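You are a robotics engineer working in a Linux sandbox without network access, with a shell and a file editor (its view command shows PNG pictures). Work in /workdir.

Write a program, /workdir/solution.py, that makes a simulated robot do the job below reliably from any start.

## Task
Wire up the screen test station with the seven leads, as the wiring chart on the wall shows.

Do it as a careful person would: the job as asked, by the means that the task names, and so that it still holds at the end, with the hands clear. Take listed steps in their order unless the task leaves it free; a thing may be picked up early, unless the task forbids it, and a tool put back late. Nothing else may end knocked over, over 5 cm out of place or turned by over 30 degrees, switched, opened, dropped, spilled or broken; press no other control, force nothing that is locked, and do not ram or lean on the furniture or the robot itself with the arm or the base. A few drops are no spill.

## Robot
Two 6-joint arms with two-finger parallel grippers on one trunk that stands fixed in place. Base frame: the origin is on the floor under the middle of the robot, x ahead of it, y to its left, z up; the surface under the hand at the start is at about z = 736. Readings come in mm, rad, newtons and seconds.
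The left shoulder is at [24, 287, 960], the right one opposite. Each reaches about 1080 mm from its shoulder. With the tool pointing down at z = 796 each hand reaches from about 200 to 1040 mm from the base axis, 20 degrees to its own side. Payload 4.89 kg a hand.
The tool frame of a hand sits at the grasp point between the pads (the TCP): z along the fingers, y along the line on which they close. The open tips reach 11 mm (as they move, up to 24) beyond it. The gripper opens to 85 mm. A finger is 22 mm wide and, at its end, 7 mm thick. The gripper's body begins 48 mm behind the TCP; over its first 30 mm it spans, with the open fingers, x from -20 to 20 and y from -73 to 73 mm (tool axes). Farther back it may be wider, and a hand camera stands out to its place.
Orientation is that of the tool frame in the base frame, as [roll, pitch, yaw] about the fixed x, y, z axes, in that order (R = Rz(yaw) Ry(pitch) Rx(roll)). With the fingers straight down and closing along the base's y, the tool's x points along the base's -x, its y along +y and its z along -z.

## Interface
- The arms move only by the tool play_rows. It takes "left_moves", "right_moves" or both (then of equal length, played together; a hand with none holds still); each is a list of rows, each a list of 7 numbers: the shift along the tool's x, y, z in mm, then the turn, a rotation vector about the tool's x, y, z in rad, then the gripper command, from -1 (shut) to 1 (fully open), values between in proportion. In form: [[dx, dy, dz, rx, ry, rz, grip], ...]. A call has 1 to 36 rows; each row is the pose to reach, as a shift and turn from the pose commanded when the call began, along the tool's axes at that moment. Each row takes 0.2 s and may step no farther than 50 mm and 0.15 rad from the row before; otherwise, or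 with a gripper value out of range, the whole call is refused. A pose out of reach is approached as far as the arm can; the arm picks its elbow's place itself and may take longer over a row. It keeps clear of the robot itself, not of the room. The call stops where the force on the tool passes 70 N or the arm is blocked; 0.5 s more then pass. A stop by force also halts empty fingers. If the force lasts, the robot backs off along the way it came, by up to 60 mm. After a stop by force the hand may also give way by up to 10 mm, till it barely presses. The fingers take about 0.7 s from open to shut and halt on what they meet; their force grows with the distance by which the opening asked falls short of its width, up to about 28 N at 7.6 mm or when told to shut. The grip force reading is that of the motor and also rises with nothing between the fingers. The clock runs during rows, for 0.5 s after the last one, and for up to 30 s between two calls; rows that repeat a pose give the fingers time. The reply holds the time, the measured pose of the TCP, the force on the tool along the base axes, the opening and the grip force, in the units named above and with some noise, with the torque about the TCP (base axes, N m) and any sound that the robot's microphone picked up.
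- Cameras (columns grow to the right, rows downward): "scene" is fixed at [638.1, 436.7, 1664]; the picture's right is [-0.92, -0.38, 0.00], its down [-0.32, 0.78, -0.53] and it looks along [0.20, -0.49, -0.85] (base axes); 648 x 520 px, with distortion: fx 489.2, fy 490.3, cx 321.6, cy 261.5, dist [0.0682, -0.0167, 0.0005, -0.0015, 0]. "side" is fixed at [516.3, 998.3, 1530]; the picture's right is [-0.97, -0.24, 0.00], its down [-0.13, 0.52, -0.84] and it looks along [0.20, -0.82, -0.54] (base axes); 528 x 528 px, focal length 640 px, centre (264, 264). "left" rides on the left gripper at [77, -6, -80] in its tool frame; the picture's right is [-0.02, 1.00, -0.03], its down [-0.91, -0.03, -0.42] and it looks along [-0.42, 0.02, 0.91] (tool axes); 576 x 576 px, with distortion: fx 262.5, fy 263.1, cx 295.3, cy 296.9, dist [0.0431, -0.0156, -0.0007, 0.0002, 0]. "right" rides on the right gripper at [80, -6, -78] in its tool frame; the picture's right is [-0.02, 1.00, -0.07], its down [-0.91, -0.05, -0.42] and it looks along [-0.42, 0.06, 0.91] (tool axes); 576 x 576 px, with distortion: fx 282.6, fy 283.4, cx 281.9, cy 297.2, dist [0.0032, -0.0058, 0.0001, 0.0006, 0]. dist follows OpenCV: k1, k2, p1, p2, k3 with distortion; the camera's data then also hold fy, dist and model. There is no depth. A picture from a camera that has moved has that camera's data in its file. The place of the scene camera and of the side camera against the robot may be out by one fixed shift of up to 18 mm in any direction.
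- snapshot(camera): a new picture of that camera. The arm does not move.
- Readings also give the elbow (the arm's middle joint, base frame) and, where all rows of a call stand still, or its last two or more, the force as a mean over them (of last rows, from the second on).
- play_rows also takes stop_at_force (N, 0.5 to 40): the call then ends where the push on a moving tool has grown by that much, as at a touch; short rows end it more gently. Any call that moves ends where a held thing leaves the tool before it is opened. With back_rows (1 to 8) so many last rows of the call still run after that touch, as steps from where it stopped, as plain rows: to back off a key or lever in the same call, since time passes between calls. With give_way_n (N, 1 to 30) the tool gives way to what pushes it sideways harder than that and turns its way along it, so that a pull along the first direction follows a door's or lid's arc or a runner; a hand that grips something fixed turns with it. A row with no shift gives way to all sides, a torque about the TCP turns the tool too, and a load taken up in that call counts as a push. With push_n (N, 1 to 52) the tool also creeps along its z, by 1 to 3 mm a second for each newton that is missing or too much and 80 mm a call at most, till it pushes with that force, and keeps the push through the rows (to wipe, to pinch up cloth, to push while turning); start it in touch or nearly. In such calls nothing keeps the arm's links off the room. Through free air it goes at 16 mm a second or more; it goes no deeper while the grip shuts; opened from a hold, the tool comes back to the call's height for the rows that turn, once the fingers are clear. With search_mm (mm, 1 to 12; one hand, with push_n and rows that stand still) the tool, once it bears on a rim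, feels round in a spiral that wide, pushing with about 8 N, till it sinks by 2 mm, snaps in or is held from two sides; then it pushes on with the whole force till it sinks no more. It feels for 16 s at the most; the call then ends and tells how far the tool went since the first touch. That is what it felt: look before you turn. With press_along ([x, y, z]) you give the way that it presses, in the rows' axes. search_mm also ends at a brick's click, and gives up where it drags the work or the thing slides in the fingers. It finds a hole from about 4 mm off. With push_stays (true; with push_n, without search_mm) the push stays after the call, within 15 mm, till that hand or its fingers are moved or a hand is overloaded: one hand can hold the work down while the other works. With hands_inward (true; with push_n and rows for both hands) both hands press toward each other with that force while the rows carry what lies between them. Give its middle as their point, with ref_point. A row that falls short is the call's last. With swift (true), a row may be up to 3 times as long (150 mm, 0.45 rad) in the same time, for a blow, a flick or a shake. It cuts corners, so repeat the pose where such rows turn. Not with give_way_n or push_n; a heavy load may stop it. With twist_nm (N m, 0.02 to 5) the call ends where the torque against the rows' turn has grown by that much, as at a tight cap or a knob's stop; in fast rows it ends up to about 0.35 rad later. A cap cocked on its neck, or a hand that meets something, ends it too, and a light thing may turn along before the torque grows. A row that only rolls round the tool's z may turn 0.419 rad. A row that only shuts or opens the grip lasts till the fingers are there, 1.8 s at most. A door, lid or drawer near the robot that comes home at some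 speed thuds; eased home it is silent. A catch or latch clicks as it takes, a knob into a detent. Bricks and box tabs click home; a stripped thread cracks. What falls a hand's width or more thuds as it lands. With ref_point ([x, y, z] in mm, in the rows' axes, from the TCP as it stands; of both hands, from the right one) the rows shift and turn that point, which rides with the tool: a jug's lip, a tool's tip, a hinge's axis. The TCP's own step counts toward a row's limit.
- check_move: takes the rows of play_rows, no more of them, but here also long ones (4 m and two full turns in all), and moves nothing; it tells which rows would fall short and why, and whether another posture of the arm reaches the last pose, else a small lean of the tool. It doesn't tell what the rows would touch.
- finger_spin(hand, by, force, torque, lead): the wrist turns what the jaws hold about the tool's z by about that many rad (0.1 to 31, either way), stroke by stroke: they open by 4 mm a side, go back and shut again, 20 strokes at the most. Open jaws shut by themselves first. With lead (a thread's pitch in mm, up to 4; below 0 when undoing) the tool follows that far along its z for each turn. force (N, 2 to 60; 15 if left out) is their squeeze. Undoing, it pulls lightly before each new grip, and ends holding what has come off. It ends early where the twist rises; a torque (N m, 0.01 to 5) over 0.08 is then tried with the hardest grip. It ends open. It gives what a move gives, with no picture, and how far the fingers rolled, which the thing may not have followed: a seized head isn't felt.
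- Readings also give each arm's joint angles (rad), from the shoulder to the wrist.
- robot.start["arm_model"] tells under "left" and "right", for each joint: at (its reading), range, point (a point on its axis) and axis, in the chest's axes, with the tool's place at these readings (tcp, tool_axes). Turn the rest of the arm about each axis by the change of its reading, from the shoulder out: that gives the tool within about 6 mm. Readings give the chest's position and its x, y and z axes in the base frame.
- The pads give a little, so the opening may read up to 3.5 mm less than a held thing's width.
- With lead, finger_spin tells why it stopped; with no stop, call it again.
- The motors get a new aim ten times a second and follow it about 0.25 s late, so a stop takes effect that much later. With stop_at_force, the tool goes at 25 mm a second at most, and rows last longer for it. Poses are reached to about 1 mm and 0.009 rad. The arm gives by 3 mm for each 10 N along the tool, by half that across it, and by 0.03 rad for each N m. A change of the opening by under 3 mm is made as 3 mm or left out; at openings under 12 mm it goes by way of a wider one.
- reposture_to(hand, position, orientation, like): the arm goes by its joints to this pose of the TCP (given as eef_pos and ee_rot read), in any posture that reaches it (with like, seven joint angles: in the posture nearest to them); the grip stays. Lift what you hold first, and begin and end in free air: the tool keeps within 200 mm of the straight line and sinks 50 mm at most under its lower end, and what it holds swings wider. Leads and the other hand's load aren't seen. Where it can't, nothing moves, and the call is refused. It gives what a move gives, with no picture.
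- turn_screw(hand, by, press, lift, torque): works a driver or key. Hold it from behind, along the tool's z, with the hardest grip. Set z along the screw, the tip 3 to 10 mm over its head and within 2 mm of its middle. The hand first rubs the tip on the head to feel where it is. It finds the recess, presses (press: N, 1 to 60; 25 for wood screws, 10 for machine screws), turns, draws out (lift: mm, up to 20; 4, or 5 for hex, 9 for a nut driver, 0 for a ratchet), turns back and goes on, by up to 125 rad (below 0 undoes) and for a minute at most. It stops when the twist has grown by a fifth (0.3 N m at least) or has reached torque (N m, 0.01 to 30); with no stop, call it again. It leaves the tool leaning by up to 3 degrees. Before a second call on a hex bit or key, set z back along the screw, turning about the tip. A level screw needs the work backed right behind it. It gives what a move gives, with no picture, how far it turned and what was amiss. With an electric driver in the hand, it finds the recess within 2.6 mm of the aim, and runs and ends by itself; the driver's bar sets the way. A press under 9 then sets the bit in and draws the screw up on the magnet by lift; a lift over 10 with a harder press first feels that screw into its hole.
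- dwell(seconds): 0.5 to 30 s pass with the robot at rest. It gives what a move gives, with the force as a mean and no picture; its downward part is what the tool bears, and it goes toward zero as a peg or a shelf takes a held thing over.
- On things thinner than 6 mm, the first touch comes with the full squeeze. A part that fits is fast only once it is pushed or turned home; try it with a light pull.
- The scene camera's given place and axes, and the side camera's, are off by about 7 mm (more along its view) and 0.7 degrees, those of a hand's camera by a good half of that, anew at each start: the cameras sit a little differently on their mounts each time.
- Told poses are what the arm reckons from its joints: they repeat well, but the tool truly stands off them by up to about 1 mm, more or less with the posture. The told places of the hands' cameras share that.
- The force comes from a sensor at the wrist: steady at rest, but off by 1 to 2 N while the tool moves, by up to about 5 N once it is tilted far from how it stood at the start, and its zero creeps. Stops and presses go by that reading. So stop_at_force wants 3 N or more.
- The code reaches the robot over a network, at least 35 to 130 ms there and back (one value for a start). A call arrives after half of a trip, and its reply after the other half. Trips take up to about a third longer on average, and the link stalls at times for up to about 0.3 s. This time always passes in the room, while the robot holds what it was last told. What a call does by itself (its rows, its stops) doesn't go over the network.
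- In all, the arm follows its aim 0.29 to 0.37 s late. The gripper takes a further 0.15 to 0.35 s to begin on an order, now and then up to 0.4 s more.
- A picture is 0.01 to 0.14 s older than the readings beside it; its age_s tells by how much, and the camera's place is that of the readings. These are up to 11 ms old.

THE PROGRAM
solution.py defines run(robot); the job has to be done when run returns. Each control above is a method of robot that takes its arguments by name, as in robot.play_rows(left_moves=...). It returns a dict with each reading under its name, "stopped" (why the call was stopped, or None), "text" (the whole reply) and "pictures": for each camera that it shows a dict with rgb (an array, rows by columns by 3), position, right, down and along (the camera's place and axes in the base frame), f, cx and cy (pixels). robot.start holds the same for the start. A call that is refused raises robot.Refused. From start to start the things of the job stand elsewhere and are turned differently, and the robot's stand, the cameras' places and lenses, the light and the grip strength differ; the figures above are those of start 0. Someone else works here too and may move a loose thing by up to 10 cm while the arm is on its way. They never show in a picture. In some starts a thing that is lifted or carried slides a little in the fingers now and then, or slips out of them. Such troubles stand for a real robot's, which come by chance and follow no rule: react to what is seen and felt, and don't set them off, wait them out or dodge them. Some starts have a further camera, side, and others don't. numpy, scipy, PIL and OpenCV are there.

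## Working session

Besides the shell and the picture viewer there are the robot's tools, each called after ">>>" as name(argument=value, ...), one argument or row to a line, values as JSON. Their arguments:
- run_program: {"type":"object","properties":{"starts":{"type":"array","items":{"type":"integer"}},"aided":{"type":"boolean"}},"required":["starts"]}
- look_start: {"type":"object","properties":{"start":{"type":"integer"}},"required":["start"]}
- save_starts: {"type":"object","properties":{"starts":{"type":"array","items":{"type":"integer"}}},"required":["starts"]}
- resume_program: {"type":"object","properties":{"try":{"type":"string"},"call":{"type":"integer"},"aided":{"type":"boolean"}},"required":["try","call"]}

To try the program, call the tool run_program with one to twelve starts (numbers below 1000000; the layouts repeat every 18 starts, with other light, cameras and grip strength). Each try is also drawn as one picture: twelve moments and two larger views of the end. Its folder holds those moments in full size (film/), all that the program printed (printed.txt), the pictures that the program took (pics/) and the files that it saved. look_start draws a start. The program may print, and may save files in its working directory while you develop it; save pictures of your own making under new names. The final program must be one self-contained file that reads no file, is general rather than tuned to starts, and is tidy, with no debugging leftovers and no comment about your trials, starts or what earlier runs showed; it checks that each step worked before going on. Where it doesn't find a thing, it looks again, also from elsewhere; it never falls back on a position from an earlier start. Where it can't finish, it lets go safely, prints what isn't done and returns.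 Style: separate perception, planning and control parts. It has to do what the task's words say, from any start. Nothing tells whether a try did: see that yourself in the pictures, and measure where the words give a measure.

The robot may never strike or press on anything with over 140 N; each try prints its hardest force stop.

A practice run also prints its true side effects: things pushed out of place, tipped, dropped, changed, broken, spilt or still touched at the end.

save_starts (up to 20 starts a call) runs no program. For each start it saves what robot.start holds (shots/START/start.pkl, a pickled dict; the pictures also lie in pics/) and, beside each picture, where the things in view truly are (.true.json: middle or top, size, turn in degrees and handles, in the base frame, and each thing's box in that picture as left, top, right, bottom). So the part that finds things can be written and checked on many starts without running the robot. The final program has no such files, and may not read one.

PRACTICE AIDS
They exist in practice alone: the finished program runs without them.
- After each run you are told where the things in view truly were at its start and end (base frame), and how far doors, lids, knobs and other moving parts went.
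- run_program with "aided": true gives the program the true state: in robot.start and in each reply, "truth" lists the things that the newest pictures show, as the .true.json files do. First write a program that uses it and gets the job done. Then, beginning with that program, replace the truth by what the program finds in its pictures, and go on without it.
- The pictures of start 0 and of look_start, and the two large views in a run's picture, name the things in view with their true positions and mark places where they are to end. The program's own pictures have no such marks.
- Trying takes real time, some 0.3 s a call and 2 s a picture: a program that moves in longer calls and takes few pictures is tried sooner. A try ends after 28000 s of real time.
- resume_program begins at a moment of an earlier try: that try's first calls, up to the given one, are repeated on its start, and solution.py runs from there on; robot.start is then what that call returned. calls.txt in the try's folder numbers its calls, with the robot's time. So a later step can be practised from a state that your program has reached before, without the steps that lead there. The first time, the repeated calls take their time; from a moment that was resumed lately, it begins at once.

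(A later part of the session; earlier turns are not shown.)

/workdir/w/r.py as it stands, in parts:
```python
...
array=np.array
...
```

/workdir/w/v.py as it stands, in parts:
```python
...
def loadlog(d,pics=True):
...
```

```bash
cd /workdir && cat src/20_panels.py; cat w/build.py; cat w/ed.py; sed -n 1,80p w/r.py; ls w
```

```text
# --------------------------------------------------------------------------------------
# Perception: the devices' front panels
# --------------------------------------------------------------------------------------

SOCKET_PITCH = 40.0
LABEL_SIZE = (35.2, 11.0)
LABEL_RISE = 18.0


@dataclass(eq=False)
class Panel:
    """A device's front: the middle of its row of sockets, the heading into it, its scale."""
    name: str
    middle: np.ndarray
    yaw: float
    scale: float = 1.0

    def point(self, index, left=0.0, up=0.0):
        """A place on the panel, given from a socket."""
        across = ((len(CHART[self.name]) - 1) / 2 - index) * SOCKET_PITCH + left
        return self.middle + self.scale * (across * frame(self.yaw)[:, 1] + up * UP)


def label_volume(views, xs, ys, zs):
    """For each colour, the log of how much each place looks like a label on a dark panel."""
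    total = np.zeros((len(zs), len(xs), len(ys), len(COLOURS) + 1), np.float32)
    below = int(round(LABEL_SIZE[1] / (zs[1] - zs[0])))
    for view in views:
        tinted = ramp(view.chroma, 0.09, 0.2)
        layers = [view.has_hue(colour) * tinted for colour in COLOURS]
        image = np.dstack(layers + [np.ones_like(tinted), ramp(view.value, 0.7, 0.5) * (1 - tinted)])
        seen = np.array([view.sample(image, lattice(z * UP, [1, 0, 0], xs, [0, 1, 0], ys)) for z in zs])
        seen[below:, ..., :-2] *= seen[:-below, ..., -1:]
        total[below:] += seen[below:, ..., :-1]
    mean = total[..., :-1] / np.maximum(total[..., -1:], 2.0)
    mean = ndimage.uniform_filter(mean ** 2, (3, 1, int(LABEL_SIZE[0] / (ys[1] - ys[0])) | 1, 1))
    return dict(zip(COLOURS, np.moveaxis(np.log(mean + 0.01), -1, 0)))


def find_panels(views, names):
    """Rough panels by name, from the chart's label colours; None if one is not seen."""
    step = 4.0
    xs, ys, zs = np.arange(660, 1040, step), np.arange(-620, 560, step), np.arange(745, 860, 3.0)
    volume = label_volume(views, xs, ys, zs)

    def best(name, yaws, allowed):
        found = (0.0, None)
        for yaw in yaws:
            blank = Panel(name, np.zeros(3), yaw)
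            score = allowed * np.exp(np.mean([
                np.roll(volume[colour], -np.rint(blank.point(index)[:2] / step).astype(int), (1, 2))
                for index, (colour, _) in enumerate(CHART[name])], axis=0))
            k, i, j = np.unravel_index(score.argmax(), score.shape)
            if score.max() > max(found[0], 0.08):
                found = (score.max(), Panel(name, np.array([xs[i], ys[j], zs[k] - LABEL_RISE]), yaw))
        print(name, round(float(found[0]), 2), found[1])  #D
        return found[1]

    def beside(panel, index, side):
        offset = (lattice(np.zeros(3), [1, 0, 0], xs, [0, 1, 0], ys) - panel.point(index)) @ frame(panel.yaw)
        level = np.abs(zs - LABEL_RISE - panel.middle[2])[:, None, None] < 1
        return level & (np.abs(offset[..., 0]) < 30) & (np.abs(side * offset[..., 1] - 130) < 80)

    panels = {"pattern generator": best("pattern generator", np.arange(-16, 17, 2.0), True)}
    for name, neighbour, side in (("driver A", "pattern generator", 1),
                                  ("driver B", "pattern generator", -1), ("light meter", "driver B", -1)):
        known = panels.get(neighbour)
        if name in names and known is not None:
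            end = 0 if side > 0 else len(CHART[neighbour]) - 1
            panels[name] = best(name, [known.yaw], beside(known, end, side))
    return {name: panels[name] for name in names} if all(panels.get(name) for name in names) else None


SOCKET_RIMS = {"red": (7.0, 7.0), "yellow": (13.6, 6.2), "green": (5.0, 5.0), "blue": (15.6, 6.2)}


def panel_patch(view, image, panel, index, up, half_size, cell):
    """The image as seen squarely on a panel, around a place above a socket."""
    lefts, ups = (span(half, cell) for half in half_size)
    return view.sample(image, lattice(panel.point(index, 0, up), UP * panel.scale, ups,
                                      frame(panel.yaw)[:, 1] * panel.scale, lefts))


def mark_template(colour, mark, cell):
    """What a socket's label or its bright rim looks like."""
    width, height = LABEL_SIZE if mark == "label" else SOCKET_RIMS[colour]
    left, up = np.meshgrid(span(width / 2 + 2.6, cell), span(height / 2 + 2.6, cell))
    if width == height:
        outside = np.hypot(left, up) - width / 2
    else:
        outside = np.maximum(np.abs(left) - width / 2, np.abs(up) - height / 2)
    shape = ramp(outside, 0.8, -0.8) if mark == "label" else np.exp(-0.5 * (outside / 0.6) ** 2)
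    return shape.astype(np.float32)


def locate_mark(view, panel, index, mark, reach):
    """The pixel of a label's or socket's middle, sought within reach of its place, or None."""
    colour = CHART[panel.name][index][0]
    cell, up, least = (0.5, LABEL_RISE, 0.6) if mark == "label" else (0.2, 0.0, 0.45)
    template = mark_template(colour, mark, cell)
    half_size = np.array(template.shape[::-1]) // 2 * cell + reach
    image = view.value
    if mark == "label":
        image = view.has_hue(colour) * ramp(view.chroma, 0.06, 0.2)
    patch = panel_patch(view, image, panel, index, up, half_size, cell)
    patch[::2, ::2] += 0.01     # a faint grain, so that a blank area matches nothing
    scores = cv2.matchTemplate(patch, template, cv2.TM_CCOEFF_NORMED)
    row, column = np.unravel_index(scores.argmax(), scores.shape)
    if scores.max() < least or not (0 < row < len(scores) - 1 and 0 < column < scores.shape[1] - 1):
        return None

    def peak(line, at):
        before, top, after = line[at - 1:at + 2]
        return (at - (len(line) - 1) / 2 + (before - after) / min(2 * (before - 2 * top + after), -1e-9)) * cell

    left, up = peak(scores[row], column), up + peak(scores[:, column], row)
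    ends = view.project([panel.point(index, left + side * (half_size[0] - reach), up) for side in (-1, 1)])
    if ends.min() < 0 or ends.max() > len(view.value) - 1:
        return None
    return view.project(panel.point(index, left, up))


def calibrate(views, panels):
    """Refine the panels and the camera's mount together; returns how often each showed a socket."""
    panels = list(panels.values())
    mount = views[0].mount

    def adopt(values):
        mount[:] = values[:6]
        for panel, own in zip(panels, values[7:].reshape(-1, 4)):
            panel.middle, panel.yaw, panel.scale = own[:3].copy(), own[3], values[6]

    def errors(values, sightings):
        adopt(values)
        heights, yaws = values[9::4], values[10::4]
        parts = [0.3 * mount / [4, 4, 6, 0.5, 0.5, 0.5], 0.2 * np.diff(heights), 0.3 * np.diff(yaws)]
        for view, marks in sightings:
            points = [panel.point(index, 0, up) for panel, index, up, _ in marks]
            parts.append((view.project(points) - [pixel for *_, pixel in marks]).ravel())
        return np.concatenate(parts)

    for mark, reach in (("label", 20.0), ("label", 8.0), ("socket", 3.0), ("socket", 1.6)):
        sightings = []
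        for view in views:
            marks = []
            for panel in panels:
                for index in range(len(CHART[panel.name])):
                    sight = panel.point(index) - view.position
                    squareness = sight @ frame(panel.yaw)[:, 0] / (sight @ sight)
                    if squareness * view.focal[0] > (0.35 if mark == "label" else 0.5):
                        pixel = locate_mark(view, panel, index, mark, reach)
                        if pixel is not None:
                            marks.append((panel, index, LABEL_RISE * (mark == "label"), pixel))
            sightings += [(view, marks)] if marks else []
        values = np.concatenate([mount, [panels[0].scale], *([*panel.middle, panel.yaw] for panel in panels)])
        fit = optimize.least_squares(errors, values, args=(sightings,), loss="soft_l1", x_scale="jac",
                                     f_scale=1.0 if mark == "label" else 0.3, max_nfev=40)
        adopt(fit.x)
    print("calib", len(fit.fun) // 2, "rms", np.sqrt(np.mean(fit.fun ** 2)).round(2), np.median(np.abs(fit.fun)).round(2), mount, round(panels[0].scale, 3), [(p.middle, round(p.yaw, 2)) for p in panels])  #D
    return [sum(seen is panel for _, marks in sightings for seen, *_ in marks) for panel in panels]
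import glob,sys,re
src=''.join(open(f).read() for f in sorted(glob.glob('/workdir/src/*.py')))
mode=sys.argv[1] if len(sys.argv)>1 else 'lib'
if mode=='final':
    src=''.join(l for l in src.splitlines(True) if not l.rstrip().endswith('#D'))
    open('/workdir/solution.py','w').write(src)
else:
    open('/workdir/w/sol.py','w').write(src)
    if mode=='dev':
        open('/workdir/solution.py','w').write(src+''.join(open(f).read() for f in sys.argv[2:])+open('/workdir/w/rec.py').read())
def sub(p,*pairs):
    p='/workdir/src/'+p; s=open(p).read()
    for a,b in zip(pairs[::2],pairs[1::2]):
        assert s.count(a)==1,(p,s.count(a),a)
        s=s.replace(a,b)
    open(p,'w').write(s)
def cut(p,a,b,new):
    p='/workdir/src/'+p; s=open(p).read(); i=s.index(a); j=s.index(b,i) if b else len(s)
    open(p,'w').write(s[:i]+new+s[j:])
import sys,re; sys.path.insert(0,'/workdir/w')
from v import *
import sol
from sol import *
array=np.array
class Run:
    def __init__(s,d):
        if not d.startswith('runs'): a,b=d.split('/'); d=f'/workdir/runs/{int(a):03d}_start{b}'
        s.d=d; s.L=loadlog(d,False); s.lines=[(int(m[1]),m[2]) for l in open(d+'/debug.txt') if (m:=re.match(r'\[(\d+) \d+s\] (.*)',l))]
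        ex=[t for n,t in s.lines if t.startswith('EXACT')]
        if ex:
            M,P=eval(ex[0][6:]); s.M={h:array(m) for h,m in M.items()}; P={h:{n:Panel(n,array(m),y,k) for n,(m,y,k) in p.items()} for h,p in P.items()}
        else:
            s.M={};P={}
            for h,t in zip(HANDS,[t for n,t in s.lines if t.startswith('calib')]):
                m=re.search(r'\[([^\]]*)\] ([\d.]+) (\[.*)',t); s.M[h]=array(m[1].split(),float)
                P[h]={n:Panel(n,c,y,float(m[2])) for n,(c,y) in zip(PANELS_OF[h],eval(m[3]))}
        s.st=Station(P)
        for n,t in s.lines:
            if t.startswith('table') and 'None' not in t: s.st.table[t.split()[1]]=float(t.split()[2])
        s.snaps=[i for i,(n,kw,r) in enumerate(s.L) if n=='snapshot']
    def view(s,i): return mkview(s.L,i,s.M)
    def before(s,i,n): return [k for k in s.snaps if k<=i][-n:]
    def at(s,i):
        f=[t for n,t in s.lines if n<=i and t.startswith('FILLED')]
        if f:
            for k,c in zip(s.st.sockets,f[-1].split()[1]): k.filled=c=='1'
        return s.st
    def find(s,pre): return [(n,t) for n,t in s.lines if t.startswith(pre)]
    def mosaic(s,i,cell=2.,n=6,v=(470,-530),u=(50,-520)):
        st=s.st; P=lattice(st.origin+12*UP,st.axes[:,0],np.arange(u[0],u[1],-cell),st.axes[:,1],np.arange(v[0],v[1],-cell))
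        best=np.full(P.shape[:2],1e9); out=np.zeros(P.shape)
        for k in s.before(i,n):
            w=s.view(k); c=np.linalg.norm((P-w.position-[70,0,0])[...,:2],axis=-1)+1000*(w.sample(w.clear,P)<.99)+(w.position[2]-st.origin[2])*2
            m=c<best; out[m]=w.sample(cv2.GaussianBlur(w.rgb,(0,0),cell*.3),P)[m]; best[m]=c[m]
        return out*190
if __name__=='__main__':
    R=Run(sys.argv[2])
    if sys.argv[1]=='m':
        S=[n for n,t in R.lines if t.startswith(('STEP','! STEP'))]+[R.find('survey')[-1][0]]
        if len(sys.argv)>3: S=[n for n in S if int(sys.argv[3])<=n<=int(sys.argv[4])]
        cols=5 if len(S)>20 else 4 if len(S)>9 else 3 if len(S)>4 else 2
        if len(sys.argv)>5:
            v={'l':(420,-80),'r':(60,-440)}[sys.argv[5]]; cols=6 if len(S)>15 else 5 if len(S)>8 else 4
            grid([R.mosaic(n,cols*.3,v=v,u=(30,-370)) for n in S],cols,'/workdir/w/o.png',S)
        else: grid([R.mosaic(n,cols*.53) for n in S],cols,'/workdir/w/o.png',S)
    if sys.argv[1]=='p':
        S=[k for k in R.snaps if int(sys.argv[3])<=k<=int(sys.argv[4])]
        grid([pic(R.L,k)['rgb'][::-1,::-1] for k in S],min(3,len(S)),'/workdir/w/o.png',S)
    if sys.argv[1]=='i':
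        S=[R.before(int(a),1)[0] for a in sys.argv[3:]]
        grid([pic(R.L,k)['rgb'][::-1,::-1] for k in S],min(3,len(S)),'/workdir/w/o.png',S)
base.py
build.py
ed.py
ex.py
gs.py
ins.py
ins2.py
lay.py
m.py
mkx.py
o.png
o1.png
o2.png
o3.png
o4.png
pd.py
pp.py
pp2.py
push.pkl
r.py
rec.py
scene0.png
scene1.png
scene2.png
snd.py
sol.py
src_v2
src_v3
st.py
stack.py
t1.py
t10.py
t11.py
t12.py
t13.py
t2.py
t3.py
t4.py
t5.py
t6.py
t7.py
t8.py
t9.py
v.py
x1.py
x2.py
x3.py
```

```bash
cd /workdir && cat w/rec.py w/v.py w/mkx.py w/x1.py w/t11.py w/t13.py w/st.py; df -h /workdir | tail -1; du -sh runs
```

```text
class _Rec:
    def __init__(s, robot):
        s._r = robot; s.start = robot.start; s.Refused = robot.Refused; s.n = 0
        s.f = open('log.pkl', 'wb'); s._save('start', {}, robot.start); s.t = 0.
    def _save(s, name, kw, r):
        import pickle
        r = dict(r); r['pictures'] = {c: dict(p, rgb=cv2.imencode('.png', np.asarray(p['rgb']), [cv2.IMWRITE_PNG_COMPRESSION, 1])[1]) for c, p in r.get('pictures', {}).items() if name != 'start'}
        pickle.dump((name, kw, r), s.f); s.f.flush()
    def __getattr__(s, name):
        def call(**kw):
            r = getattr(s._r, name)(**kw); s.n += 1; s._save(name, kw, r); s.t = r.get('time', s.t); return r
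        return call
_run = run
def run(robot):
    import builtins, time
    t0 = time.time()
    rec = _Rec(robot); out = open('debug.txt', 'w')
    def pr(*a):
        builtins.print(f'[{rec.n} {rec.t:.0f}s]', *a, file=out, flush=True)
        if str(a[0]).startswith(('!', 'Not done', 'All ')): builtins.print(f'[{rec.n}]', *a)
    globals()['print'] = pr
    np.set_printoptions(precision=1, suppress=True, linewidth=200, legacy='1.25')
    _run(rec)
    builtins.print('real', round(time.time() - t0), 'cpu', round(time.process_time()))
import pickle, numpy as np, cv2, json, sys
from PIL import Image
def load(f): return pickle.load(open(f,'rb'))
def grid(ims, cols, out, names=None):
    h=max(i.shape[0] for i in ims); w=max(i.shape[1] for i in ims)
    rows=(len(ims)+cols-1)//cols
    G=np.zeros((rows*h,cols*w,3),np.uint8)
    for k,i in enumerate(ims):
        if i.ndim==2: i=np.dstack([i]*3)
        i=np.ascontiguousarray(np.clip(i,0,255).astype(np.uint8))
        if names: cv2.putText(i,str(names[k]),(3,14),0,0.45,(255,0,255),1)
        G[k//cols*h:k//cols*h+i.shape[0],k%cols*w:k%cols*w+i.shape[1]]=i
    Image.fromarray(G).save(out)
def proj(c,P):
    P=np.asarray(P,float); d=P-np.asarray(c['position'])
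    z=d@np.asarray(c['along']); x=d@np.asarray(c['right'])/z; y=d@np.asarray(c['down'])/z
    k1,k2,p1,p2,k3=c.get('dist',np.zeros(5)); r=x*x+y*y; s=1+k1*r+k2*r*r+k3*r**3
    xd=x*s+2*p1*x*y+p2*(r+2*x*x); yd=y*s+p1*(r+2*y*y)+2*p2*x*y
    return np.stack([c['f']*xd+c['cx']-.5,c.get('fy',c['f'])*yd+c['cy']-.5],-1)
def ortho(c,o,u,v,nu,nv):
    U,V=np.meshgrid(np.arange(nu),np.arange(nv))
    q=proj(c,np.asarray(o)+U[...,None]*np.asarray(u)+V[...,None]*np.asarray(v)).astype(np.float32)
    return cv2.remap(c['rgb'],q[...,0],q[...,1],cv2.INTER_CUBIC)
def ray(c,uv):
    K=np.array([[c['f'],0,c['cx']-.5],[0,c.get('fy',c['f']),c['cy']-.5],[0,0,1]])
    q=cv2.undistortPoints(np.asarray(uv,float).reshape(-1,1,2),K,np.asarray(c.get('dist',np.zeros(5)),float)).reshape(-1,2)
    d=q[:,:1]*c['right']+q[:,1:]*c['down']+c['along']
    return (d/np.linalg.norm(d,axis=1,keepdims=True)).squeeze()
def tri(obs):
    A=np.zeros((3,3));b=np.zeros(3)
    for c,uv in obs:
        d=ray(c,uv);M=np.eye(3)-np.outer(d,d);A+=M;b+=M@c['position']
    P=np.linalg.solve(A,b)
    return P,[(proj(c,P)-uv).round(1) for c,uv in obs]
def loadlog(d,pics=True):
    out=[]
    with open(d+'/log.pkl','rb') as f:
        while True:
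            try: n,kw,r=pickle.load(f)
            except (EOFError,pickle.UnpicklingError): break
            if pics:
                for p in r.get('pictures',{}).values(): p['rgb']=cv2.imdecode(p['rgb'],1)
            out.append((n,kw,r))
    return out
def pic(L,i):
    p=dict(list(L[i][2]['pictures'].values())[0])
    if p['rgb'].ndim!=3: p['rgb']=cv2.imdecode(p['rgb'],1)
    return p
np.set_printoptions(precision=1, suppress=True, linewidth=200, legacy='1.25')
def state(L,i,h):
    from scipy.spatial.transform import Rotation
    while h+'_eef_pos' not in L[i][2]: i-=1
    r=L[i][2]; return np.array(r[h+'_eef_pos']),Rotation.from_euler('xyz',r[h+'_ee_rot']).as_matrix(),r[h+'_grip_width']
def mkview(L,i,M):
    import sol
    h=L[i][1]['camera']; return sol.View(pic(L,i),M[h],sol.gripper_parts(*state(L,i,h)))
def crop(view,img,centre,half=60,k=3,plugs=()):
    c=view.project(centre); A=np.array([[-k,0,k*(half+c[0])],[0,-k,k*(half+c[1])]])
    if img.ndim==2: img=np.dstack([img]*3)
    o=np.clip(cv2.warpAffine(img.astype(np.float32),A,(int(2*half*k),)*2,flags=cv2.INTER_CUBIC),0,255).astype(np.uint8)
    for p,col in zip(plugs,((255,255,255),(0,255,255),(255,0,255))):
        for s in p.solids():
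            q=view.project(s)@A[:,:2].T+A[:,2]; cv2.polylines(o,[cv2.convexHull(np.rint(q).astype(np.int32))],True,col,1)
    return o
# usage: mkx.py 10/11 body.py  -> solution.py that resumes with the measured station
import sys,re,subprocess
a,b=sys.argv[1].split('/'); d=f'/workdir/runs/{int(a):03d}_start{b}'
T=open(d+'/debug.txt').read()
ex=re.search(r'EXACT (.*)',T)[1]; tab={m[0]:float(m[1]) for m in re.findall(r'table (\w+) ([\d.]+)',T)}
pre=f'''
def resumed(robot, filled="0"*14):
    job = Job(robot); M, P = {ex}
    print("EXACT", (M, P))
    for h in HANDS: job.arms[h].mount[:] = M[h]; job.arms[h].opening = 0.0 if robot.start[h+"_gripper_force"] > 5 else job.arms[h].width
    job.station = Station({{h: {{n: Panel(n, np.array(m), y, k) for n, (m, y, k) in p.items()}} for h, p in P.items()}})
    job.station.table.update({tab})
    for h in HANDS: print("table", h, job.station.table[h])
    for s, c in zip(job.station.sockets, filled): s.filled = c == "1"
    return job
'''
open('/tmp/pre.py','w').write(pre)
subprocess.run(['python3','/workdir/w/build.py','dev','/tmp/pre.py',sys.argv[2]],check=True)
def show(arm, seat, idle, tag=""):
    A = seat.axes.T @ arm.axes @ np.diag([-1, 1, -1])
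    pad = arm.position + 18 * arm.axes[:, 2]
    print("!", tag, seat.axes.T @ (pad - seat.centre), Rotation.from_matrix(A).as_euler("ZYX", degrees=True), "F", seat.axes.T @ (arm.force - idle), (1000*seat.axes.T @ arm.readings[arm.hand + "_wrist_torque"]).astype(int), arm.width, arm.sounds)
def run(robot):
    job = resumed(robot); st = job.station; arm = job.arms["left"]; seat = st.seat(st.sockets[5], "left")
    arm.grip(20)
    idle = arm.force
    axes = seat.axes @ tool_frame(0, 2)
    pad = seat.along(-5 - 13.5 - 12)
    arm.move(pad - 16 * axes[:, 2], axes, stride=5)
    arm.look()
    arm.grip(0.0)
    show(arm, seat, idle)
    for _ in range(25):
        e = seat.axes.T @ (pad - arm.position - 16 * arm.axes[:, 2])
        arm.shift(seat.axes @ [1.5, 0.7 * e[1], 0.7 * e[2] + 0.2], rest=0)
        show(arm, seat, idle)
        if arm.sounds or (idle - arm.force) @ seat.axes[:, 0] > 50: break
from r import *
import time,io,contextlib
ims=[];names=[]
for a in sys.argv[1:]:
  run,_,calls=a.partition(':'); R=Run(run)
  for n,t in R.find('STEP'):
    if calls and str(n) not in calls.split(','): continue
    m=re.match(r"STEP \('(\w+)'.*?\[(.*?)\].* (\w+)$",t); 
    if not m: print(t); continue
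    st=R.at(n); I=[k for k in R.snaps if k>n][:3]; V=[R.view(k) for k in I]; hand=R.L[I[0]][1]['camera']
    rough=Plug(m[1],st.point(*map(float,m[2].split()[:2]),7),np.eye(3))
    with contextlib.redirect_stdout(io.StringIO()) as f:
        p=measure_plug(rough,V,st)
        if p is None: continue
        t0=time.time(); g=plan_grasp(p,V,st,hand,[],[])
    if g and g.cost<0.7 and not calls: continue
    print(run,n,st.local(p.centre),f.getvalue().splitlines()[-1][:95],g and (g.hold,g.firm,round(g.cost,1),g.entry),round(time.time()-t0,1))
    w=V[-1]; im=np.ascontiguousarray(cv2.resize(np.clip(w.rgb*190,0,255).astype(np.uint8),None,fx=2,fy=2,interpolation=cv2.INTER_CUBIC))
    def box(pos,y0,y1,c):
        P=pos+np.array([[x,y,24] for x,y in((-11,y0),(11,y0),(11,y1),(-11,y1))])@g.axes.T
        cv2.polylines(im,[np.rint(w.project(P)*2+.5).astype(np.int32)],True,c,1)
    if g:
        for s in(-1,1): box(g.position,s*g.opening/2,s*(g.opening/2+7),(0,0,0))
        if g.entry is not None: box(g.position+g.axes@g.entry,-7,7,(255,0,255))
    ims.append(cv2.getRectSubPix(im,(230,230),tuple(map(float,w.project(p.centre)*2)))[::-1,::-1]); names.append(f'{run}:{n}')
grid(ims,8,'o.png',names)
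from r import *
import time,io,contextlib,glob
ims=[];names=[]
for d in sorted(glob.glob('/workdir/runs/010_start*'),key=lambda d:int(d.split('start')[1])):
  s=d.split('start')[1]; R=Run('10/'+s); out=[]
  for k,(n,t) in enumerate(R.lines):
    m=re.match(r"STEP \('(\w+)'.*?\[(.*?)\].* (\w+)$",t)
    if not m or (s=='10' and 1000<n<1300): continue
    nxt=list(itertools.takewhile(lambda x:not x[1].startswith('gaps'),R.lines[k+1:]))
    pl=[x for _,x in nxt if x.startswith('plug')]; miss=any('missed' in x for _,x in nxt)
    h=int(re.search(r'hold (\d+)',pl[0])[1]) if pl else 99
    if h<5: continue
    st=R.at(n); I=[k for k in R.snaps if k>n][:3]; V=[R.view(k) for k in I]; hand=R.L[I[0]][1]['camera']
    with contextlib.redirect_stdout(io.StringIO()) as f: p=measure_plug(Plug(m[1],st.point(*map(float,m[2].split()[:2]),7),np.eye(3)),V,st)
    if p is None: out.append(f'{n}:NONE'); continue
    if h==99: out.append('%d:found%.2f'%(n,p.quality)); continue
    t0=time.time(); C=trace_cord(p,V,st.table[hand],32); z=C[:,2]-st.table[hand]; at=2*(h-5)+1
    out.append('%d:%s%s%.0f/%.0f'%(n,'d' if 'None' in pl[0] else 'p','MISS' if miss else 'ok',z[max(at-3,0):at+4].max(),z[0]))
    if miss and len(ims)<36:
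      for w in V:
        im=np.ascontiguousarray(np.clip(w.rgb*190,0,255).astype(np.uint8))
        for q in w.project(C[::2]): cv2.circle(im,tuple(np.rint(q).astype(int)),1,(0,0,0),-1)
        ims.append(cv2.resize(cv2.getRectSubPix(im,(140,160),tuple(map(float,w.project(C[10]))))[::-1,::-1],None,fx=1.4,fy=1.4)); names.append(f'{s}:{n}')
  print(s,' '.join(out),round(time.time()-t0,2))
grid(ims,9,'o.png',names)
import sys,re
a,b=sys.argv[1].split('/'); lo,hi=(map(int,sys.argv[2:4]) if len(sys.argv)>3 else (0,9999))
o=''
for l in open(f'/workdir/runs/{int(a):03d}_start{b}/debug.txt'):
    m=re.match(r'\[(\d+) \d+s\] (.*)',l)
    if not m or not lo<=int(m[1])<=hi: continue
    t=re.sub(r'\.\d*|[\'(),]','',m[2]); t=re.sub(r' +',' ',t).replace('[ ','[').replace(' ]',']').replace('pattern generator','gen')
    if 'STEP' in t: o+='\n'+m[1]+' '+re.sub(r'\[.*\] -> |STEP ','',t)
    elif t.startswith(('plug','park','!')): o+=' | '+(t[:15] if 'carry' in t else t[:70])
    elif 'heard' in t and 'None' in t: o+=' '+t.split()[-1][:-1].upper()
print(o)
/dev/vda        252G  8.2G   73G  11% /
6.7G	runs
```

```bash
cd /workdir/w && cat snd.py && python3 - <<'E'
from r import *
import collections,glob
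C=collections.Counter()
for s in (0,9,11,12):
    L=loadlog(f'/workdir/runs/010_start{s}',False)
    for i,(n,kw,r) in enumerate(L):
        for l in r.get('text','').splitlines():
            if 'heard' in l: C[n,l]+=1; last=r
print(C); print({k:v for k,v in last.items() if k not in('pictures','text')}.keys()); print(last['text'])
E
```

```text
from r import *
import glob,collections
for d in sorted(glob.glob(f'/workdir/runs/{int(sys.argv[1]):03d}_start*'),key=lambda d:int(d.split('start')[1])):
    s=d.split('start')[1]; R=Run(f'{sys.argv[1]}/{s}')
    H=[(i,l[7:]) for i,(n,kw,r) in enumerate(R.L) for l in r['text'].splitlines() if l.startswith('heard')]
    pushes={n for n,t in R.lines if t.strip().startswith('push')}
    print(s,dict(collections.Counter(h for _,h in H)),[(i,h,R.L[i][0]) for i,h in H if i not in pushes])
Counter({('play_rows', 'heard: snap'): 48, ('play_rows', 'heard: thud'): 1})
dict_keys(['stopped', 'time', 'left_eef_pos', 'left_ee_rot', 'left_contact_force', 'left_wrist_torque', 'left_grip_width', 'left_gripper_force', 'left_joint angles', 'left_elbow', 'right_eef_pos', 'right_ee_rot', 'right_contact_force', 'right_wrist_torque', 'right_grip_width', 'right_gripper_force', 'right_joint angles', 'right_elbow', "left joints allow a turn about the tool's z of", 'chest position', 'chest axes', 'heard'])
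time: 2377.2
left_eef_pos: [797.4, 251.8, 801.8]
left_ee_rot: [3.14, 0.185, 3.079]
left_contact_force: [-8.1, 0.2, -1.1]
left_wrist_torque: [0.04, 0.1, 0.0]
left_grip_width: 18.5
left_gripper_force: 33.9
left_joint angles: [0.045, 0.768, 0.0, 1.475, 2.428, 1.569, -0.017]
left_elbow: [355.0, 399.1, 1266.0]
right_eef_pos: [392.5, -218.2, 1045.0]
right_ee_rot: [-3.14, 0.089, 3.077]
right_contact_force: [-0.6, -0.1, 1.7]
right_wrist_torque: [0.0, -0.08, 0.0]
right_grip_width: 59.6
right_gripper_force: 0.1
right_joint angles: [0.211, -0.325, 0.0, 2.115, 1.874, 1.597, 0.276]
right_elbow: [-74.1, -442.0, 1363.0]
left joints allow a turn about the tool's z of: [2.967, -2.967]
chest position: [-0.3, 0.1, 959.9]
chest axes: [[1.0, 0.0, 0.0002], [0.0, 1.0, 0.0], [-0.0002, 0.0, 1.0]]
heard: snap
```

```bash
cd /workdir/w && cat ins2.py pd.py; python3 ins2.py 10 red | tail -40
```

```text
import sys,re,glob
import numpy as np
def arr(t): return [np.array(x.split(),float) for x in re.findall(r'\[([^\]]*)\]',t)]
run=sys.argv[1]; only=sys.argv[2] if len(sys.argv)>2 else ''
for d in sorted(glob.glob(f'/workdir/runs/{int(run):03d}_start*'),key=lambda d:int(d.split('start')[1])):
    L=[(int(m[1]),m[2].strip()) for l in open(d+'/debug.txt') if (m:=re.match(r'\[(\d+) \d+s\] (.*)',l))]
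    cur=None; out=[]; P=[]
    for n,t in L:
        if 'STEP' in t: cur=(n,t); out=[]; P=[]
        if t.startswith('push'):
            a=arr(t); P.append((*a[0],*a[1],float(t.split()[-2]),t.endswith('True')))
        if t.startswith('>>') and 'heard' in t and not P and out: out.append('HEARD')
        if t.startswith('searched'): out.append('S')
        if t.startswith('rest') and P:
            P=np.array(P); k=np.argmax(P[:,7]) if P[:,7].any() else len(P)-1
            out.append('%s F%.0f d%.1f y%.1f z%.1f w%.1f|end%.1f'%('CLICK' if P[:,7].any() else 'no',-P[:k+1,3].min(),P[k,0],P[k,1],P[k,2],P[k,6],arr(t)[0][0])); P=[]
        if t.startswith('gaps') and out:
            if only in cur[1] and (len(out)>1 or 'CLICK' not in out[0] or len(sys.argv)>3): print(d.split('start')[1],cur[0],re.sub(r"\[.*\]|[(',)]|STEP|\d\.\d+",'',cur[1]).replace('pattern generator','gen'),' ; '.join(out))
            out=[]
from r import *
R=Run(sys.argv[1]); a,b=map(int,sys.argv[2:4]); st=R.st
T={n:t for n,t in R.lines if 'push' in t or 'rest' in t}
for i in range(a,b+1):
    n,kw,r=R.L[i]
    if n!='play_rows': continue
    h='left' if 'left_moves' in kw else 'right'
    A=Rotation.from_euler('xyz',r[h+'_ee_rot']).as_matrix()@np.diag([-1,1,-1])
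    e=Rotation.from_matrix(st.axes.T@A).as_euler('ZYX',degrees=True)
    print(i,st.local(np.array(r[h+'_eef_pos'])),e,'F',st.axes.T@r[h+'_contact_force'],'T',(1000*st.axes.T@r[h+'_wrist_torque']).astype(int),r[h+'_grip_width'],r[h+'_gripper_force'],T.get(i,'')[7:26], r['stopped'] and 'STOP' or '', 'heard' in r['text'] and r['text'].split('heard')[1][:12] or '')
0 683  red A  -> driver A left no F19 d-3.1 y0.6 z0.3 w11.5|end-3.1 ; CLICK F19 d-5.6 y-0.8 z-1.8 w6.5|end-5.8
1 512  red B  -> driver B right no F19 d-2.7 y-1.1 z-0.7 w11.5|end-2.6 ; CLICK F34 d-1.2 y-0.3 z-3.7 w7.8|end-1.1
4 367  red A  -> driver A left no F16 d-3.6 y1.0 z0.6 w11.3|end-3.6 ; CLICK F19 d-6.5 y0.5 z-2.4 w6.1|end-6.1
4 1004  red B  -> gen right no F17 d-5.4 y0.1 z-0.1 w11.3|end-5.4 ; CLICK F20 d-5.8 y1.3 z-1.8 w6.4|end-5.5
6 133  red A  -> gen left no F18 d-3.8 y0.1 z0.5 w11.3|end-3.8 ; CLICK F17 d-6.7 y-1.1 z-0.7 w6.4|end-5.7
6 1119  red B  -> gen right no F17 d-4.3 y0.3 z0.5 w11.3|end-4.2 ; CLICK F17 d-6.8 y0.7 z-1.0 w6.4|end-5.6
8 379  red A  -> driver A left no F18 d-3.6 y1.0 z0.3 w11.2|end-3.6 ; CLICK F16 d-5.9 y-0.6 z-1.4 w6.5|end-5.8
8 771  red B  -> gen left no F16 d-3.9 y-0.2 z0.3 w11.2|end-3.9 ; CLICK F19 d-6.6 y-0.8 z-1.7 w6.8|end-5.8
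9 276  red A  -> gen left no F17 d-3.4 y-0.3 z-1.1 w11.5|end-3.3 ; no F51 d-5.2 y-1.8 z-4.3 w7.1|end-5.4
9 353 !  press red lead A in the gen  left no F27 d-5.5 y-0.5 z0.4 w0.0|end-5.9
9 393 !  press red lead A in the gen  left no F29 d-5.6 y-1.1 z1.0 w0.0|end-5.9
9 434  red A  -> driver A left S ; S ; no F17 d-6.3 y1.0 z0.3 w11.2|end-6.3 ; CLICK F20 d-5.3 y-1.0 z-2.6 w6.5|end-4.7
9 606  red B  -> driver B right no F17 d-3.6 y-1.0 z-0.5 w11.5|end-3.5 ; no F54 d-4.2 y0.4 z-5.7 w7.1|end-5.0
9 684 !  press red lead B in the driver B  right no F17 d-5.8 y0.2 z0.1 w0.0|end-6.3
9 815  red B  -> gen right no F18 d-4.8 y-0.4 z0.3 w11.5|end-4.7 ; CLICK F20 d-6.0 y1.9 z-3.0 w6.5|end-5.2
10 308  red A  -> gen left no F16 d-3.3 y0.2 z-0.8 w11.2|end-3.3
10 467  red B  -> gen left S ; no F19 d-0.9 y0.0 z-0.6 w11.2|end-0.7 ; CLICK F33 d-3.5 y-1.4 z-3.4 w7.3|end-2.2
11 86  red A  -> driver A left no F17 d-3.6 y1.0 z0.0 w11.3|end-3.7 ; no F54 d-2.0 y0.7 z-5.6 w7.2|end-2.3
11 151  red A  -> gen left no F17 d-3.5 y0.3 z-0.5 w11.3|end-3.5 ; no F51 d-4.8 y-1.0 z-6.3 w7.2|end-5.5
11 657  red B  -> gen right no F16 d-4.3 y-0.3 z-0.6 w11.3|end-4.2 ; no F30 d-6.7 y1.3 z-2.4 w0.0|end-7.6
11 924  red B  -> driver B right no F17 d-3.5 y-0.7 z0.3 w11.3|end-3.4 ; CLICK F22 d-5.4 y0.5 z-1.8 w6.4|end-5.2
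11 979  red B  -> gen right no F18 d-4.0 y0.0 z-0.0 w11.3|end-4.0 ; no F54 d-3.8 y1.5 z-6.3 w7.2|end-4.2
12 389  red A  -> gen left no F16 d-4.7 y0.1 z0.4 w11.2|end-4.8 ; CLICK F26 d-4.9 y-0.4 z-3.1 w6.8|end-5.0
12 1234  red A  -> driver A left no F16 d-4.3 y0.8 z-0.4 w11.2|end-4.3 ; no F54 d-2.6 y0.1 z-5.5 w7.3|end-3.0
13 86  red A  -> driver A left no F17 d-3.7 y0.9 z-0.2 w11.2|end-3.7 ; CLICK F24 d-5.0 y0.5 z-2.7 w6.4|end-4.5
13 142  red A  -> gen right no F17 d-4.7 y-0.1 z0.4 w11.2|end-4.7 ; CLICK F19 d-5.3 y0.8 z-2.2 w6.4|end-5.1
13 608  red B  -> driver B right no F19 d-2.8 y-0.8 z0.1 w11.2|end-2.8 ; CLICK F23 d-6.1 y-0.2 z-3.0 w6.0|end-5.8
```

```bash
cd /workdir/w && python3 - <<'E'
import re,glob,numpy as np
np.set_printoptions(precision=2,suppress=True,linewidth=160)
A=[]
for d in sorted(glob.glob('/workdir/runs/010_start*')):
    a=[]
    for l in open(d+'/debug.txt'):
        if '] plug ' in l: part='None' not in l
        m=re.search(r'inhand \[(.*?)\] ([-\d.]+) \[(.*?)\] ([-\d.]+)',l)
        if m: a.append([*map(float,m[1].split()),float(m[2]),*map(float,m[3].split()),float(m[4]),part])
    a=np.array(a); A.append(a); print(d[-7:],np.percentile(a[:,0],[0,25,50,75,100]),np.percentile(a[:,1],[0,50,100]),np.percentile(a[:,3],[0,50]), np.percentile(a[:,4]-a[:,0],[0,50,100]))
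A=np.vstack(A); print(np.sort(A[A[:,8]>0,0]))
from r import *
L=loadlog('/workdir/runs/010_start0',False); print([r.get('heard') for n,k,r in L if r.get('heard')][:3], {(n,'heard' in r) for n,k,r in L}, [list(r) for n,k,r in L if n=='snapshot'][0])
E
```

```text
_start0 [-6.5   0.1   0.45  0.5   0.7 ] [-0.4  0.4  1.9] [0.52 0.8 ] [-1.9 -0.9 -0.4]
_start1 [-4.1  -0.28  0.3   0.47  1.  ] [-0.2   0.05  0.5 ] [0.55 0.81] [-2.3 -0.7 -0.1]
start10 [-0.1   0.03  0.4   0.67  1.  ] [-0.8   0.15  1.  ] [0.61 0.81] [-3.  -0.7  2.9]
start11 [-0.2   0.4   0.55  0.85  2.8 ] [-1.8  -0.45  0.2 ] [0.53 0.8 ] [-2.5 -0.9 -0.1]
start12 [-0.3  0.1  0.4  0.5  1.1] [-0.7 -0.   0.5] [0.5  0.76] [-2.6  -0.85 -0.1 ]
start13 [-0.1   0.1   0.45  0.7   1.4 ] [-1.3 -0.2  0.6] [0.58 0.81] [-2.4 -1.   0.4]
_start2 [-0.5   0.23  0.35  0.47  1.1 ] [-0.7  0.   0.5] [0.72 0.8 ] [-1.9  -0.65  0.  ]
_start4 [-1.4  -0.08  0.15  0.55  1.3 ] [-0.8 -0.1  0.9] [0.68 0.81] [-1.8  -0.65  0.2 ]
_start6 [-0.1   0.33  0.65  0.7   1.9 ] [-0.6   0.15  1.1 ] [0.64 0.76] [-1.7  -0.85  0.6 ]
_start7 [0.2  0.33 0.55 0.7  1.5 ] [-0.4  0.2  1.7] [0.62 0.79] [-2.3 -0.9  0.3]
_start8 [-1.8   0.35  0.6   0.97  1.7 ] [-0.6  0.4  0.9] [0.55 0.78] [-3.1  -0.65  0.1 ]
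_start9 [-3.    0.12  0.5   0.5   1.1 ] [-0.5  0.2  1. ] [0.62 0.81] [-1.8 -0.8  0.3]
[-6.5 -4.1 -3.  -1.8 -1.4 -0.7 -0.3 -0.3 -0.3 -0.3 -0.1 -0.1 -0.1 -0.1 -0.   0.1  0.1  0.1  0.2  0.2  0.2  0.3  0.4  0.4  0.4  0.4  0.5  0.5  0.5  0.7  0.7
  0.7  0.7  0.7  0.7  0.8  1.   1.   1.1  1.1  1.4  1.4  1.5  1.7  1.9  2.1]
['snap', 'snap', 'snap'] {('start', False), ('snapshot', False), ('play_rows', False), ('play_rows', True)} ['stopped', 'text', 'taken', 'pictures']
```

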